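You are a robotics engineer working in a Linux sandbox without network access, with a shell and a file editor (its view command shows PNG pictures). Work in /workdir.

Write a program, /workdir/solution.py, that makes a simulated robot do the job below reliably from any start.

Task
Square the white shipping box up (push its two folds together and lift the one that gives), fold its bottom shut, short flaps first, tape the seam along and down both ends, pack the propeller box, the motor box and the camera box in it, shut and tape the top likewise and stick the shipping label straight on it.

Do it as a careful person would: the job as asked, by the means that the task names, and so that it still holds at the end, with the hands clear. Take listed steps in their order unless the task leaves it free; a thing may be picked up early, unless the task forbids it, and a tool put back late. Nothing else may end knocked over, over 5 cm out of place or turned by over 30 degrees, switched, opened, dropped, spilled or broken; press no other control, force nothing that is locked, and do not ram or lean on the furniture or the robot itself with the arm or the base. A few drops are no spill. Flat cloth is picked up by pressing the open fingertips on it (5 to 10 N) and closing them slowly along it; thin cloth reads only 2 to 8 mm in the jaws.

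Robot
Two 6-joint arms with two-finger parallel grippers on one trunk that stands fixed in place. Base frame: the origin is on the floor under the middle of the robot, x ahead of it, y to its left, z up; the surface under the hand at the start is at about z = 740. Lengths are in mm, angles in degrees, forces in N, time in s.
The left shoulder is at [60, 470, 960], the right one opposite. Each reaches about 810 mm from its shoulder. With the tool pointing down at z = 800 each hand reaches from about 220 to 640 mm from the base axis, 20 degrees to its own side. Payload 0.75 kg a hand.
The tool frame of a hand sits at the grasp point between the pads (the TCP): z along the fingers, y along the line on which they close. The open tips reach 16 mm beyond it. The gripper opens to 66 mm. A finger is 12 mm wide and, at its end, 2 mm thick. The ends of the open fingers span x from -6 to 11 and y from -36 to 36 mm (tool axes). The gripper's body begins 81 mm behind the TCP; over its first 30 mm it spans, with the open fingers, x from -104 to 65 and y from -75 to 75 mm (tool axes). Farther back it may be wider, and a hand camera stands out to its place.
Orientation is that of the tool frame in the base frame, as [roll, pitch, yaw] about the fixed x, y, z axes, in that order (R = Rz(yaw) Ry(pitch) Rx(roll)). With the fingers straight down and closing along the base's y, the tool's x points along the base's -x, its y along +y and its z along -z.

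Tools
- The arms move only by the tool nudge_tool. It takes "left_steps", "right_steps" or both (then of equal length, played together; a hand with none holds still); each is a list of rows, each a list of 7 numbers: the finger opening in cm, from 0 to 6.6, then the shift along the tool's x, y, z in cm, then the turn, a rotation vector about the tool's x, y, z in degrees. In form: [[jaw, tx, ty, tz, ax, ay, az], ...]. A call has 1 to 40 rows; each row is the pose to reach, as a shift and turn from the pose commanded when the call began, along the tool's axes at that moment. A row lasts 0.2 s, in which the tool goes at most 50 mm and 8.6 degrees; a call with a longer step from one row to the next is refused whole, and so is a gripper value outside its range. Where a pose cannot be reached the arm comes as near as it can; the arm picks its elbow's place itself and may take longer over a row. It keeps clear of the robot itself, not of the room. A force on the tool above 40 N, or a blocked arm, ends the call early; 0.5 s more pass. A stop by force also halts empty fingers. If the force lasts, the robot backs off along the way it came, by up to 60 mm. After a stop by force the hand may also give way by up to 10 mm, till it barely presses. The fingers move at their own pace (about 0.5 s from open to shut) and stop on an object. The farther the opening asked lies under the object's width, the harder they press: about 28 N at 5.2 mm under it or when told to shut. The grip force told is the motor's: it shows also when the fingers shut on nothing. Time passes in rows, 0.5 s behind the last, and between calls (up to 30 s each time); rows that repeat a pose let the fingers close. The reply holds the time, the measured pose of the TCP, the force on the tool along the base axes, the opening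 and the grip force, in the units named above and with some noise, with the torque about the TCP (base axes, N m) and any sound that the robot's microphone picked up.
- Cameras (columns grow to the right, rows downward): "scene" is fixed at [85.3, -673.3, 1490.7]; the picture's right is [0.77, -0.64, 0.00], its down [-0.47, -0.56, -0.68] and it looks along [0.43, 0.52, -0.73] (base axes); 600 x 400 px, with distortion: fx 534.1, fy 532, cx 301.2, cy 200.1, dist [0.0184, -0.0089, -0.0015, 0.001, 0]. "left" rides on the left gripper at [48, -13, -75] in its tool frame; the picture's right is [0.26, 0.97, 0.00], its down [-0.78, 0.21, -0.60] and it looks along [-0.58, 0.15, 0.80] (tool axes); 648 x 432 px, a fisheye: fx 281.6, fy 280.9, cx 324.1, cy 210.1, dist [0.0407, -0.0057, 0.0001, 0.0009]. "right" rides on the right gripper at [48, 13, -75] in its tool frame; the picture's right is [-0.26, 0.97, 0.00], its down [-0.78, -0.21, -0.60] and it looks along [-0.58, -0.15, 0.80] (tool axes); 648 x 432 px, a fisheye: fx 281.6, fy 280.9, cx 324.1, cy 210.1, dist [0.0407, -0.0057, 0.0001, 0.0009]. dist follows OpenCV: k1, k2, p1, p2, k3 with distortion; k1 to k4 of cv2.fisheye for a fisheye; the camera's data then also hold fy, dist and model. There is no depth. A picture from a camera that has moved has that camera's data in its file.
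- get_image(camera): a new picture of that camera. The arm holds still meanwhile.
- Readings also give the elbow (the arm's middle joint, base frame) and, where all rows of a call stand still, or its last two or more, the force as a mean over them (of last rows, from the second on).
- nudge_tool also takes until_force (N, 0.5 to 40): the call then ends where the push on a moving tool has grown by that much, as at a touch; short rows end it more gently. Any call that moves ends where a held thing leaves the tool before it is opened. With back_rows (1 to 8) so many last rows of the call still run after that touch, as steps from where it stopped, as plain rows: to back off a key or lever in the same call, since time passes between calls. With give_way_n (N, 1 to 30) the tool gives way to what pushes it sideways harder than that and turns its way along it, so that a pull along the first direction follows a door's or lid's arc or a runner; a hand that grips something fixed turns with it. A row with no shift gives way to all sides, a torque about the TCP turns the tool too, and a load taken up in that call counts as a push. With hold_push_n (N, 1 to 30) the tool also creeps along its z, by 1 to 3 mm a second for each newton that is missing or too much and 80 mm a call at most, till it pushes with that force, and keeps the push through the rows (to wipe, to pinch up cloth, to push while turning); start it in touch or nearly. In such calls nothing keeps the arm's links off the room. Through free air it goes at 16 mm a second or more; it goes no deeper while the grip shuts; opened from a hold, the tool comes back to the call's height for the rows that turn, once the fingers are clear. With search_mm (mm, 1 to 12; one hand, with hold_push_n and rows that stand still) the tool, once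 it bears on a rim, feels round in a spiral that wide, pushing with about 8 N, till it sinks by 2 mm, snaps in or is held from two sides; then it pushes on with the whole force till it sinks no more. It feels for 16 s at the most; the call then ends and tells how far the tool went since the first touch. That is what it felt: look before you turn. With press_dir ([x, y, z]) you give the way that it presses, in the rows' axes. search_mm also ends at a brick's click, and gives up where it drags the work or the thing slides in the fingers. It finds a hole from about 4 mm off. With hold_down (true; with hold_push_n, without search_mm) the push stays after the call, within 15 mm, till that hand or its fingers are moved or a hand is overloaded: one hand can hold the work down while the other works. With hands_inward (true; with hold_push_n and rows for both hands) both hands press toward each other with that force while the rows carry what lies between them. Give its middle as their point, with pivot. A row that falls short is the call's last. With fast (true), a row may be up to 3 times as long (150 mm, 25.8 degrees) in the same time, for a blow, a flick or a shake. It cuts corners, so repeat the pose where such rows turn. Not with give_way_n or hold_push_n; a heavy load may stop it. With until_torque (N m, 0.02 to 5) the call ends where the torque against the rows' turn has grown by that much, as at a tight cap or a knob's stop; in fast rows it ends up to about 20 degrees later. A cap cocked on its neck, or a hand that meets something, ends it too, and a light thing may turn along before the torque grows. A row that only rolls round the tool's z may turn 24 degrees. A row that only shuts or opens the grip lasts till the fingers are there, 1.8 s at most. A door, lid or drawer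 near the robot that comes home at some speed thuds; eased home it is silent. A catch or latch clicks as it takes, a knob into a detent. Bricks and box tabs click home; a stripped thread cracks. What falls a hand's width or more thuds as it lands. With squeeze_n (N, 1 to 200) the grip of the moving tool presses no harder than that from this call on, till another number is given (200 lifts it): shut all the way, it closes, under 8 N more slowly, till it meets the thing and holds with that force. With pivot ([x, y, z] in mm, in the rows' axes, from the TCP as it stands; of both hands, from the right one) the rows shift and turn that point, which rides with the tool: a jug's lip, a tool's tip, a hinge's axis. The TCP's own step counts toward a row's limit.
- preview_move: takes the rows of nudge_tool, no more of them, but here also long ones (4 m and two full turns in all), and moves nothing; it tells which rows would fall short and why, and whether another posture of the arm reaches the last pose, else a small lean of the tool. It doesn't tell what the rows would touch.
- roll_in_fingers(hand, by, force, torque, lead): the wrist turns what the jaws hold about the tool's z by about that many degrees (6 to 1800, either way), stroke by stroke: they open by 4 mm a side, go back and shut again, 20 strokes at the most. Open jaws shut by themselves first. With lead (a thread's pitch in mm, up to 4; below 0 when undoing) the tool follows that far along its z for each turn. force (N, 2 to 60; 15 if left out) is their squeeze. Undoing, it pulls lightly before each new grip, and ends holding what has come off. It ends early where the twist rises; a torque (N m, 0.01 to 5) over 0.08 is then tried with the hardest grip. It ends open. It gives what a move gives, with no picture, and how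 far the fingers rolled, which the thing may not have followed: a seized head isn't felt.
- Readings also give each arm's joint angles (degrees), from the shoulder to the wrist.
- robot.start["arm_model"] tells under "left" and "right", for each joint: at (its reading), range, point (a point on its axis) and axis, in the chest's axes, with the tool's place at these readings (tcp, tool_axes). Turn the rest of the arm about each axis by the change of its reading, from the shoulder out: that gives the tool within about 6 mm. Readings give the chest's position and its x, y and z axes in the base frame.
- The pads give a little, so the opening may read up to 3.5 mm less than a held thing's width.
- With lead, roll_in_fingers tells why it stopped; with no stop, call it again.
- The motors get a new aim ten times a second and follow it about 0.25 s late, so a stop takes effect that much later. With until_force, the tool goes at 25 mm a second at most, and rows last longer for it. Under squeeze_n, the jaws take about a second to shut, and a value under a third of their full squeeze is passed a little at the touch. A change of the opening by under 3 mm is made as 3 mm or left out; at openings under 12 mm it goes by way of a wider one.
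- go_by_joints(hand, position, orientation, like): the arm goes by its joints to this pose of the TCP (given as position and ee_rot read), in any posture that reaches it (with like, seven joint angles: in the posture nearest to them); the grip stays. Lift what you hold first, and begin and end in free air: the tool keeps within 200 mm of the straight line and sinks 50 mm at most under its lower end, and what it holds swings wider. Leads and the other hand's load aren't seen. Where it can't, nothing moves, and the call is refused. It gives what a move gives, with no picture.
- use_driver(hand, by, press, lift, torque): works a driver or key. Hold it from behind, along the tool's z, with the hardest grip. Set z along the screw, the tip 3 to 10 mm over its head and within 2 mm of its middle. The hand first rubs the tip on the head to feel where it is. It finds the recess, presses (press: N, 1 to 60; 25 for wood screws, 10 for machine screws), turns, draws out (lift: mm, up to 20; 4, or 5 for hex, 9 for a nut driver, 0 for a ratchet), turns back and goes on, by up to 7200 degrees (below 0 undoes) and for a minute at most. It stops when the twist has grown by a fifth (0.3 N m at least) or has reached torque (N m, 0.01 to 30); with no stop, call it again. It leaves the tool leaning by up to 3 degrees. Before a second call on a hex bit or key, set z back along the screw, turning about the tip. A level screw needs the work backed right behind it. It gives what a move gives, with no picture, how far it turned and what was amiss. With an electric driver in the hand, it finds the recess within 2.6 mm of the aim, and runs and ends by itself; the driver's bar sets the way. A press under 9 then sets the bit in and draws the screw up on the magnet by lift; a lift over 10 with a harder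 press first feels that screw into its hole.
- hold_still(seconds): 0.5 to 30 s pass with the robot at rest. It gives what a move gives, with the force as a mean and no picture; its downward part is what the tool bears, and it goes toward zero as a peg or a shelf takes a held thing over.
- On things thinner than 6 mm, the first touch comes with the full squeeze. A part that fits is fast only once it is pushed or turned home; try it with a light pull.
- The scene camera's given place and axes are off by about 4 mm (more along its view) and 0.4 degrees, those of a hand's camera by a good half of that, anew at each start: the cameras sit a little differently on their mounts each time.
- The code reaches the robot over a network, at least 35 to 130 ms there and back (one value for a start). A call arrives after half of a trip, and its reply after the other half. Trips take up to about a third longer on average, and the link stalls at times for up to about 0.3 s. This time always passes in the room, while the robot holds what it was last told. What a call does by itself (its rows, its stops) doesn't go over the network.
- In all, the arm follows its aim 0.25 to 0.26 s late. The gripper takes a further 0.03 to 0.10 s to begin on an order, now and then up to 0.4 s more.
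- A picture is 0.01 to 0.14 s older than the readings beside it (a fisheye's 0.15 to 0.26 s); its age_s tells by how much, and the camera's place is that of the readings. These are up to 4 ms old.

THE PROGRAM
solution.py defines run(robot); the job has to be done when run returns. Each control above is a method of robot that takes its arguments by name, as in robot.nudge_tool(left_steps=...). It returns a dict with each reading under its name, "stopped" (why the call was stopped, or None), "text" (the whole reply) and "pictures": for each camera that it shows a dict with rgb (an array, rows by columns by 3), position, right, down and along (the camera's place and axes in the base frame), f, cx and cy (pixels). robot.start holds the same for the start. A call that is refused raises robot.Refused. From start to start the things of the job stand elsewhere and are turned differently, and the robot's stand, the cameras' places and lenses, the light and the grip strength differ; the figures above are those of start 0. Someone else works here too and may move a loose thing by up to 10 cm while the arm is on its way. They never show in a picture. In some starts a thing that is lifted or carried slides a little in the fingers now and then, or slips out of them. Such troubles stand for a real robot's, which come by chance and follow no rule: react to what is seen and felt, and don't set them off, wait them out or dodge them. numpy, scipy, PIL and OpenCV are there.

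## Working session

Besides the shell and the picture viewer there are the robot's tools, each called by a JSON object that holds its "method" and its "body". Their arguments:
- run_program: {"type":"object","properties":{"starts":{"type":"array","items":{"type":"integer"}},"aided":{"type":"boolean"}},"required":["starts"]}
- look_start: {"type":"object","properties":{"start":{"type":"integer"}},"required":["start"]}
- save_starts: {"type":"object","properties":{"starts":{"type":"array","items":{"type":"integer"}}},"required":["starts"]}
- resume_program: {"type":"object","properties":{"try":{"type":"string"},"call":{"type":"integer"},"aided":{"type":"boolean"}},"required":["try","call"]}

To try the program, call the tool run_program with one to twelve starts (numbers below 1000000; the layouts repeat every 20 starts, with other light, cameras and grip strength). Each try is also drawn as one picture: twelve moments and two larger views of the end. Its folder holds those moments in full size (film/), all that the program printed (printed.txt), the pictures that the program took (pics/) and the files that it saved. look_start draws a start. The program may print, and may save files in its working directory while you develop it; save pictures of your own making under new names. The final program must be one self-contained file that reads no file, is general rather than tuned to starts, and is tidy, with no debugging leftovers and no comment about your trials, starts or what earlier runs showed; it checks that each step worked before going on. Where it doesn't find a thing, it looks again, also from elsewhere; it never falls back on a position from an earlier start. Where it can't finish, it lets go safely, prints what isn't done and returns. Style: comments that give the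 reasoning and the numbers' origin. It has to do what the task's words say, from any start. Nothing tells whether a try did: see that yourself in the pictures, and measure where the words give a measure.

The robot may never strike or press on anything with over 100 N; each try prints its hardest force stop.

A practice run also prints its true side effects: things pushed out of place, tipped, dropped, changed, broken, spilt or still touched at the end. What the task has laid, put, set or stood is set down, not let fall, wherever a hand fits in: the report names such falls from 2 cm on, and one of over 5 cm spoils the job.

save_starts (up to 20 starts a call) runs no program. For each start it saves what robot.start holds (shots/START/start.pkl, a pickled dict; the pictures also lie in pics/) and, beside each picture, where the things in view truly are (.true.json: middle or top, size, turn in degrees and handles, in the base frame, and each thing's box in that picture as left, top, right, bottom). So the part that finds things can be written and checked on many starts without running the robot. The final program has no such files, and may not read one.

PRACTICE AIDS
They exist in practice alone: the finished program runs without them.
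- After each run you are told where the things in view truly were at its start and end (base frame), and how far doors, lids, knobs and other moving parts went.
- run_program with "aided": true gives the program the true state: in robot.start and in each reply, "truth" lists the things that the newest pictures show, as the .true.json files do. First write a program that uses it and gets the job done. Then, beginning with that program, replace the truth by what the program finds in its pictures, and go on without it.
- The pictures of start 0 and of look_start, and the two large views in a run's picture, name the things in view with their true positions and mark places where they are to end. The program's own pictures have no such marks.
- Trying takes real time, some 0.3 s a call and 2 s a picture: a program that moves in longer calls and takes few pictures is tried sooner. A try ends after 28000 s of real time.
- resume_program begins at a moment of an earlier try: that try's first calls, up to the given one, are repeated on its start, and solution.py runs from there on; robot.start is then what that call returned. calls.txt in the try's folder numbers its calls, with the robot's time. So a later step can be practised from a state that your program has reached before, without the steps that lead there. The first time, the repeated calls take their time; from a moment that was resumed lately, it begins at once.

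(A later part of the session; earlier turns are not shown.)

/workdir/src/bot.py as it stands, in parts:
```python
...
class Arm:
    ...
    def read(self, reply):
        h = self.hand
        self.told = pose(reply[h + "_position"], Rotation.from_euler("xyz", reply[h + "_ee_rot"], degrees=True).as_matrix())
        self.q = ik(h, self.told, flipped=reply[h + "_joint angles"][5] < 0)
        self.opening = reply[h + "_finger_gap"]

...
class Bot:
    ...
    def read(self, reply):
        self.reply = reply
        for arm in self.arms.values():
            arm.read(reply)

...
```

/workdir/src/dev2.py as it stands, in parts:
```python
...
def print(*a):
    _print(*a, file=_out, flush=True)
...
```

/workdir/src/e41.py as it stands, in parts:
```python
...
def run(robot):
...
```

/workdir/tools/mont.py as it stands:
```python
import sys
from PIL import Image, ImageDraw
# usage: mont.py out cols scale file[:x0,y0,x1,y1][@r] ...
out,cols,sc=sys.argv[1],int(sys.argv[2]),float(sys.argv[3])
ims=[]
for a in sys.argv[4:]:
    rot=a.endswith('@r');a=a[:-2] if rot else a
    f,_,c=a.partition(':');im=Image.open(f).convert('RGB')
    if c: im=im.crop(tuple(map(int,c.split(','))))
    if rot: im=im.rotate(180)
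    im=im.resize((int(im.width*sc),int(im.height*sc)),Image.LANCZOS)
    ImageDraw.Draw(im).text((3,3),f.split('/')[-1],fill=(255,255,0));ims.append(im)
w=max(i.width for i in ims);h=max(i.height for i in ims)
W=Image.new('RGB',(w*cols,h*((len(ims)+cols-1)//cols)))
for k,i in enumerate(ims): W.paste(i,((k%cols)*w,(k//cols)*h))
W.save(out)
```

View /workdir/v/a.png

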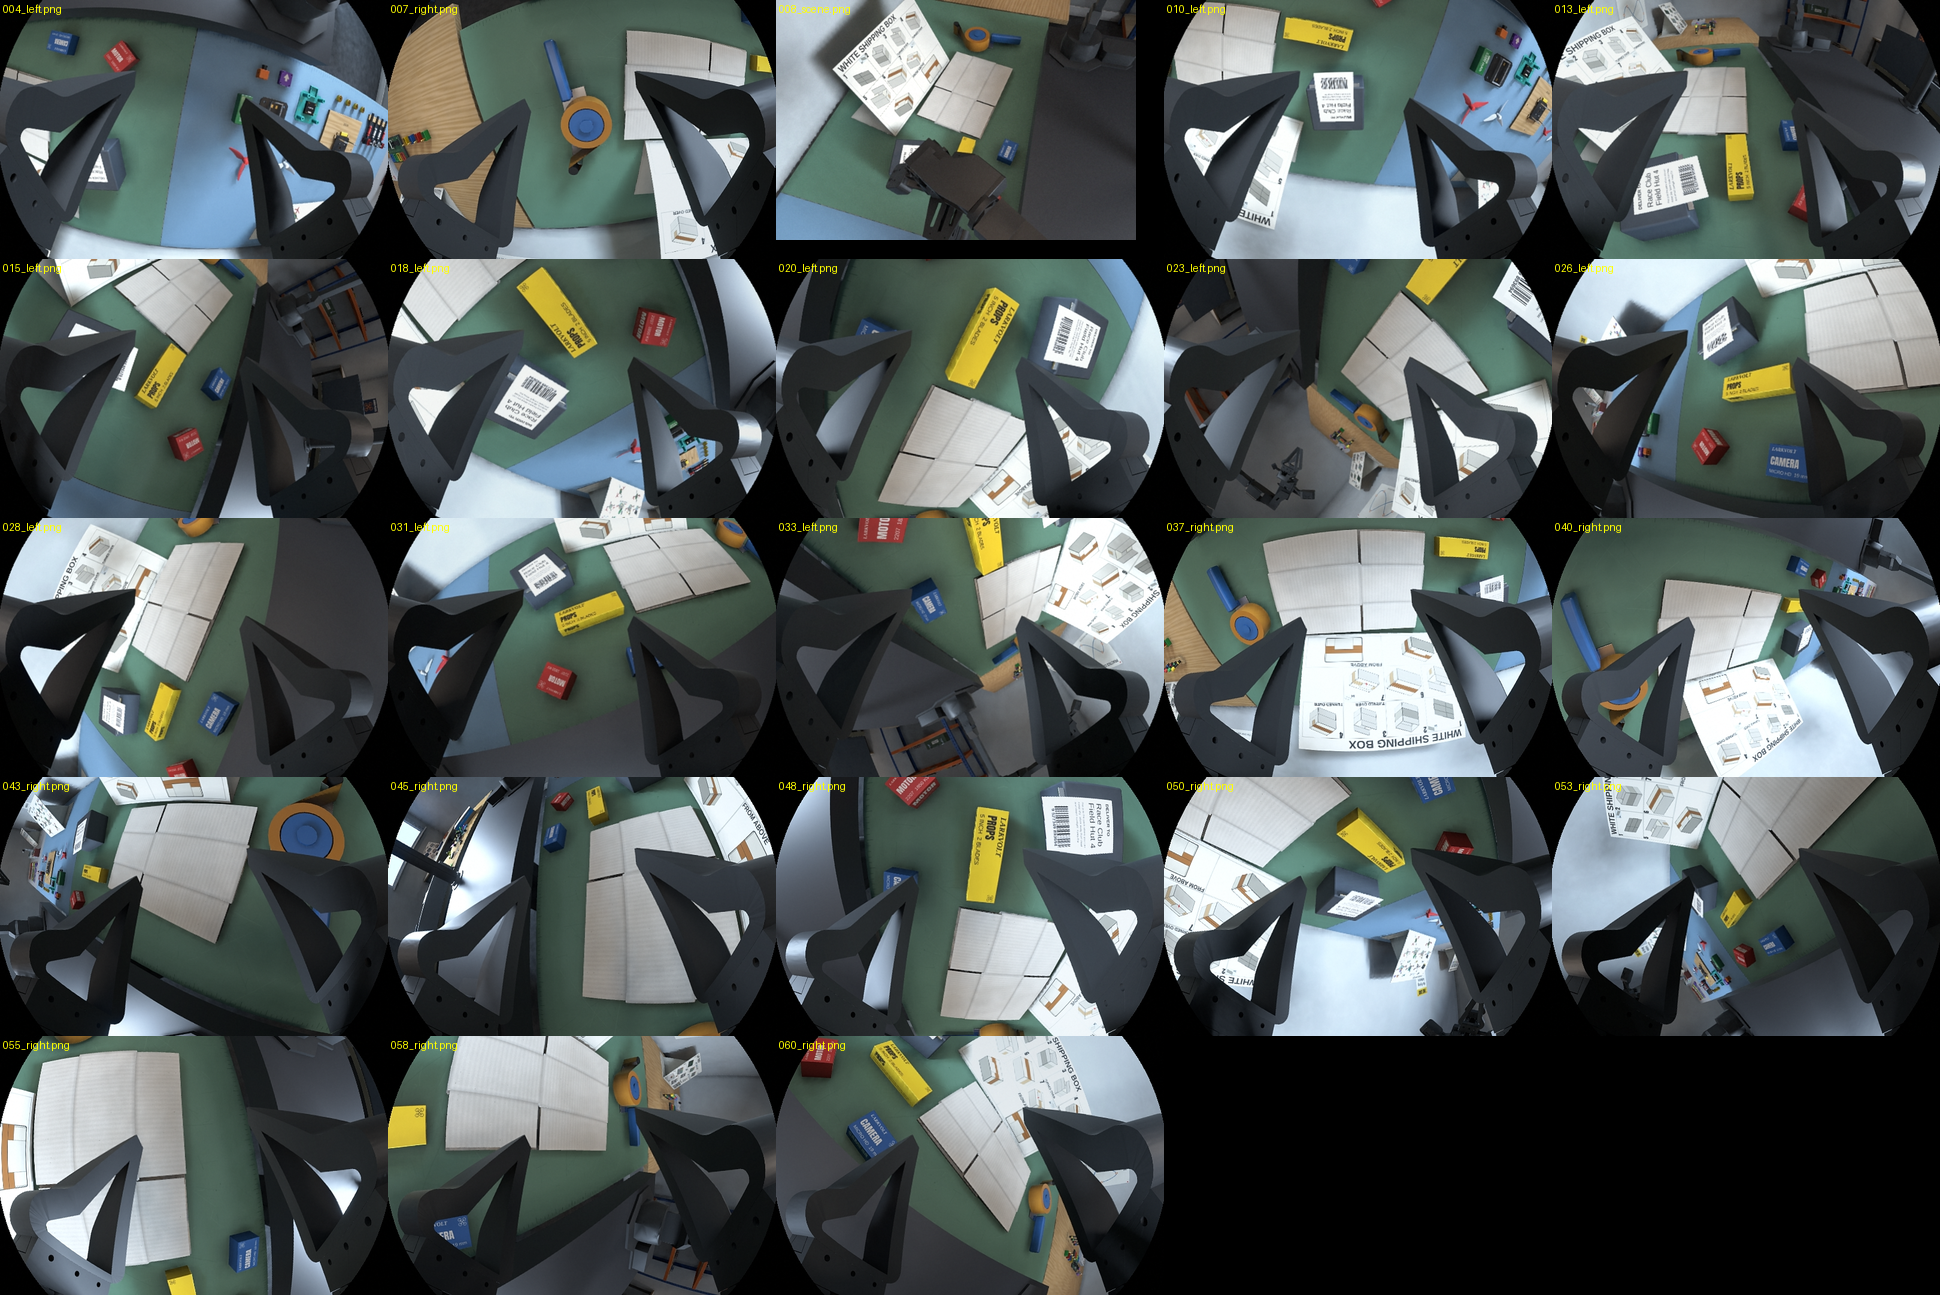

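```bash
cd /workdir; python3 - <<'E'
import glob,subprocess
f=[]
for r in sorted(glob.glob('runs/05[78]_start*')):
    P=sorted(glob.glob(r+'/pics/*.png'))[3:]
    f+=[P[3] if int(r[-2:])%2 else P[13]]
subprocess.run(['python3','tools/mont.py','v/a.png','5','0.55']+f)
E
```

```text
(no output)
```

View /workdir/v/a.png

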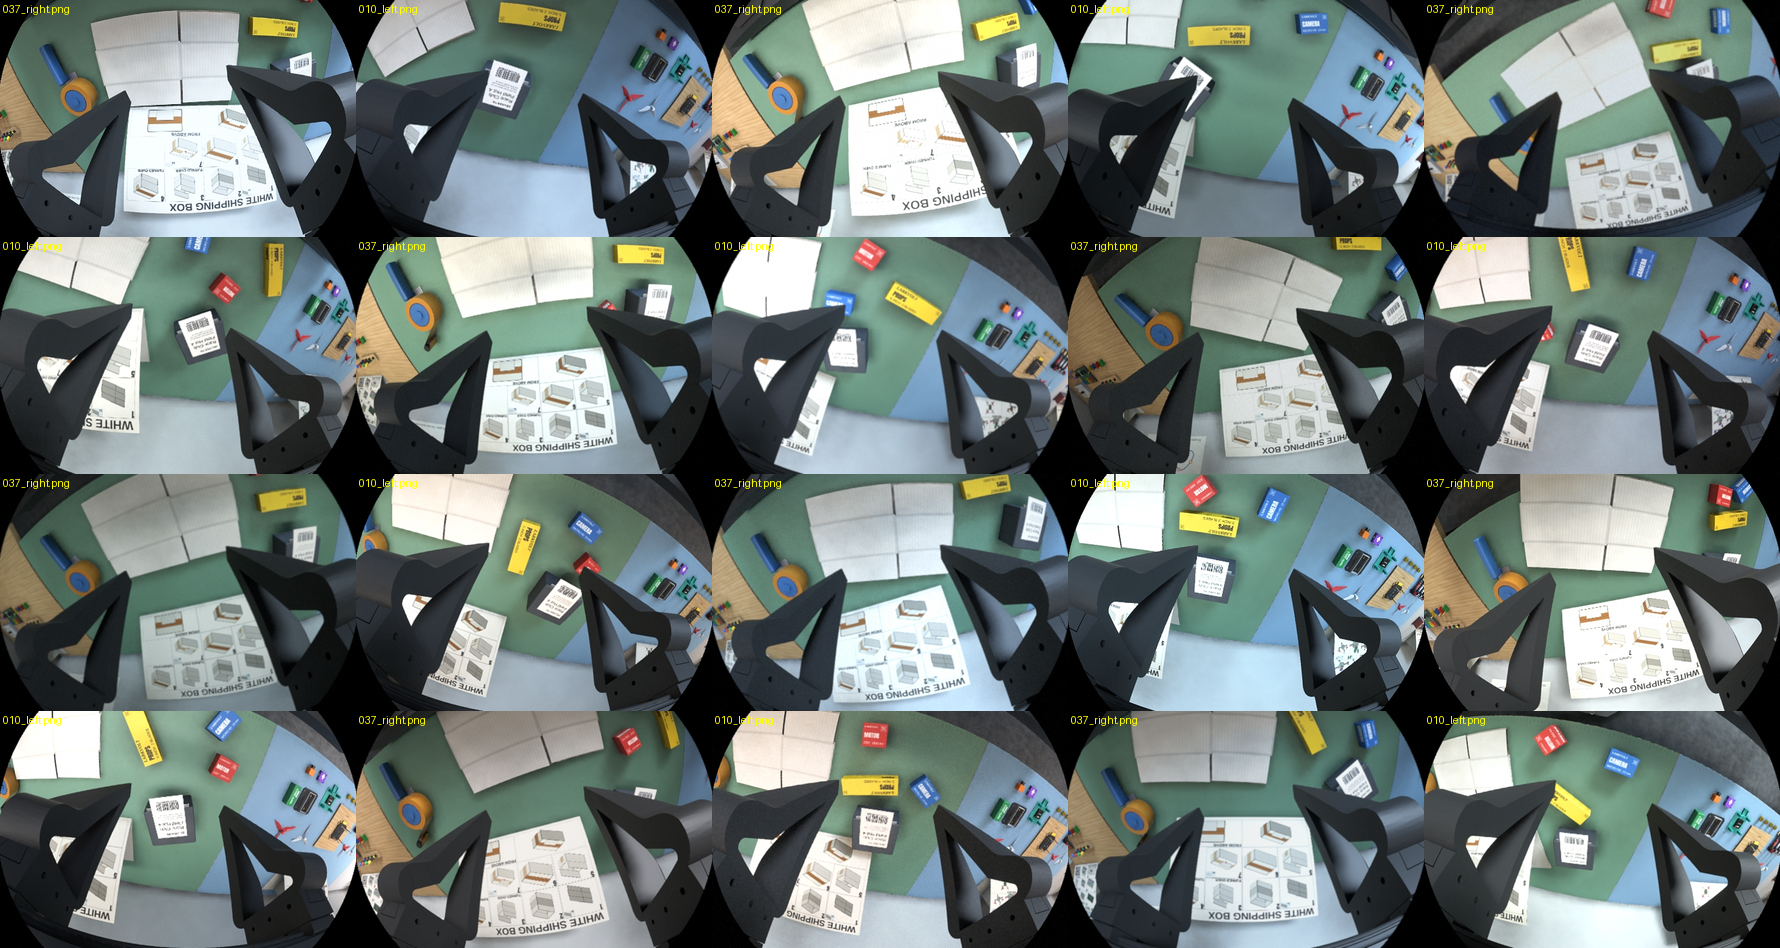

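```bash
cd /workdir; cat > tools/col.py <<'E'
exec(open('/workdir/tools/common.py').read())
H=np.zeros((400,400));H0=H.copy();out=[]
for r in sorted(glob.glob('runs/05[78]_start*')):
    row=[]
    for c in ('left','right','scene'):
        M=[]
        for f in sorted(glob.glob(r+'/pics/*_%s.png'%c))[:8]:
            l=np.log(cv2.GaussianBlur(cv2.imread(f)[:,:,::-1].copy(),(0,0),.8).astype(np.float32)+4)[::2,::2]
            rg=l[...,0]-l[...,1];bg=l[...,2]-l[...,1];v=l[...,1]
            g=(rg<-0.15)&(bg<-0.03)&(v>3.5)
            m=[np.median(a[g]) for a in (rg,bg,v)];M.append(m);k=v+np.maximum(0,np.maximum(rg,bg))>3.8
            H+=np.histogram2d((bg-m[1]-.2)[k],(rg-m[0]-.4)[k],400,[[-2,2],[-2,2]])[0]
            H0+=np.histogram2d(bg[k],rg[k],400,[[-2,2],[-2,2]])[0]
        M=np.array(M);row.append('%5.2f %5.2f %4.2f (%.2f %.2f %.2f)'%(*M.mean(0),*M.std(0)))
    print(r[-2:],' | '.join(row))
def im(H):
    a=cv2.applyColorMap((np.clip(np.log1p(H)/np.log(20000),0,1)*255).astype(np.uint8),cv2.COLORMAP_TURBO)[::-1];a=cv2.resize(a,None,fx=2,fy=2,interpolation=0)
    for k in range(0,800,100): a[k]=80;a[:,k]=80
    return a
cv2.imwrite('v/a.png',np.hstack([im(H0),im(H)]))
E
python3 tools/col.py
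```

```text
20 -0.26 -0.13 4.55 (0.02 0.01 0.07) | -0.26 -0.13 4.53 (0.01 0.00 0.10) | -0.26 -0.14 4.66 (0.00 0.00 0.03)
21 -0.28 -0.10 4.69 (0.02 0.00 0.05) | -0.26 -0.15 4.85 (0.02 0.01 0.09) | -0.28 -0.15 4.64 (0.01 0.00 0.00)
22 -0.27 -0.15 4.82 (0.01 0.00 0.05) | -0.25 -0.16 5.01 (0.01 0.01 0.13) | -0.21 -0.19 4.94 (0.00 0.00 0.02)
23 -0.32 -0.11 4.96 (0.01 0.01 0.06) | -0.32 -0.13 4.80 (0.01 0.00 0.03) | -0.30 -0.13 5.01 (0.01 0.00 0.05)
24 -0.18 -0.20 5.05 (0.01 0.01 0.08) | -0.23 -0.15 5.07 (0.02 0.01 0.09) | -0.28 -0.16 4.76 (0.00 0.00 0.00)
25 -0.28 -0.14 4.86 (0.01 0.00 0.07) | -0.41 -0.06 4.69 (0.01 0.00 0.07) | -0.34 -0.10 4.70 (0.00 0.00 0.01)
26 -0.25 -0.16 5.00 (0.01 0.00 0.04) | -0.26 -0.17 5.10 (0.01 0.01 0.07) | -0.26 -0.20 4.76 (0.00 0.00 0.00)
27 -0.27 -0.12 5.01 (0.01 0.01 0.07) | -0.27 -0.10 4.81 (0.01 0.00 0.07) | -0.29 -0.12 4.90 (0.00 0.00 0.01)
28 -0.25 -0.18 4.56 (0.01 0.00 0.07) | -0.26 -0.18 4.60 (0.01 0.00 0.06) | -0.27 -0.20 4.37 (0.00 0.00 0.01)
29 -0.22 -0.15 4.94 (0.01 0.00 0.07) | -0.23 -0.19 4.81 (0.02 0.01 0.08) | -0.19 -0.22 4.86 (0.00 0.00 0.02)
30 -0.27 -0.13 4.66 (0.01 0.00 0.05) | -0.31 -0.15 4.62 (0.01 0.00 0.08) | -0.22 -0.17 4.80 (0.00 0.00 0.01)
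31 -0.22 -0.17 4.87 (0.01 0.01 0.05) | -0.29 -0.13 4.96 (0.02 0.01 0.05) | -0.25 -0.17 4.94 (0.00 0.00 0.01)
32 -0.28 -0.10 4.61 (0.01 0.00 0.04) | -0.31 -0.10 4.71 (0.01 0.00 0.08) | -0.28 -0.12 4.68 (0.01 0.00 0.02)
33 -0.31 -0.12 4.93 (0.01 0.01 0.08) | -0.25 -0.16 4.73 (0.01 0.01 0.04) | -0.29 -0.13 5.03 (0.00 0.00 0.00)
34 -0.27 -0.15 4.40 (0.01 0.00 0.12) | -0.28 -0.17 4.65 (0.01 0.00 0.10) | -0.33 -0.12 4.68 (0.00 0.00 0.02)
35 -0.23 -0.14 5.08 (0.01 0.00 0.09) | -0.26 -0.11 5.17 (0.01 0.01 0.12) | -0.24 -0.17 4.88 (0.00 0.00 0.00)
36 -0.26 -0.11 4.76 (0.01 0.00 0.05) | -0.25 -0.15 4.62 (0.01 0.00 0.08) | -0.28 -0.13 4.56 (0.00 0.00 0.03)
37 -0.21 -0.17 4.90 (0.01 0.00 0.09) | -0.26 -0.15 4.89 (0.01 0.01 0.10) | -0.30 -0.12 4.83 (0.00 0.00 0.02)
38 -0.29 -0.11 4.78 (0.01 0.01 0.03) | -0.31 -0.11 4.67 (0.02 0.01 0.09) | -0.35 -0.09 4.58 (0.00 0.00 0.00)
39 -0.29 -0.17 4.95 (0.01 0.00 0.09) | -0.24 -0.19 4.91 (0.01 0.00 0.12) | -0.32 -0.15 4.74 (0.00 0.00 0.00)
```

View /workdir/v/a.png

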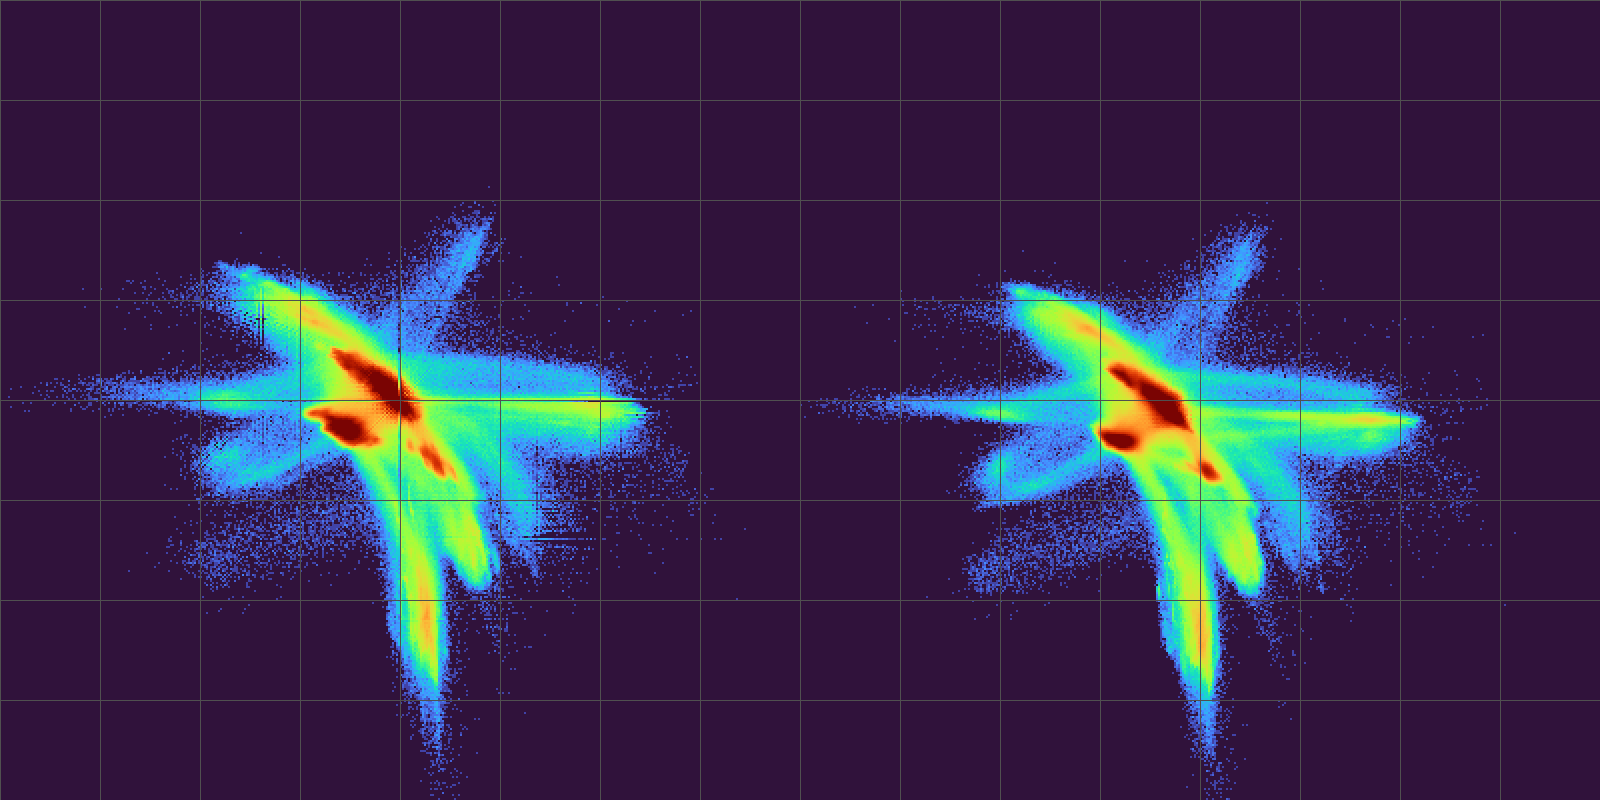

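```bash
cd /workdir; python3 tools/mont.py v/a.png 3 2 runs/057_start20/pics/007_right.png:200,40,480,320 runs/057_start26/pics/040_right.png:0,80,280,360 runs/057_start23/pics/043_right.png:368,0,648,280 runs/057_start20/pics/018_left.png:120,120,400,400 runs/057_start20/pics/058_right.png:260,0,540,280 runs/057_start23/pics/013_left.png:60,150,340,430; python3 - <<'E'
import pickle
L=pickle.load(open('/workdir/runs/057_start20/log.pkl','rb'));t={}
for e in L: t.update(e['truth'])
for k in ('blue tape gun','label feeder','leaflet'): print(t[k])
E
```

```text
{'name': 'blue tape gun', 'centre': [428.0, -532.0, 769.0], 'size': [307.0, 125.0, 58.0], 'yaw': 5.0, 'tilt': 0, 'foot_top_z': [740.0, 798.0], 'handles': [[336.0, -557.0, 769.0]]}
{'name': 'label feeder', 'centre': [518.0, 119.0, 777.0], 'size': [120.0, 118.0, 75.0], 'yaw': -78.0, 'tilt': 0, 'foot_top_z': [740.0, 815.0]}
{'name': 'leaflet', 'centre': [680.0, -192.0, 873.0], 'size': [420.0, 193.0, 265.0], 'yaw': -100.0, 'tilt': 0, 'foot_top_z': [740.0, 1005.0]}
```

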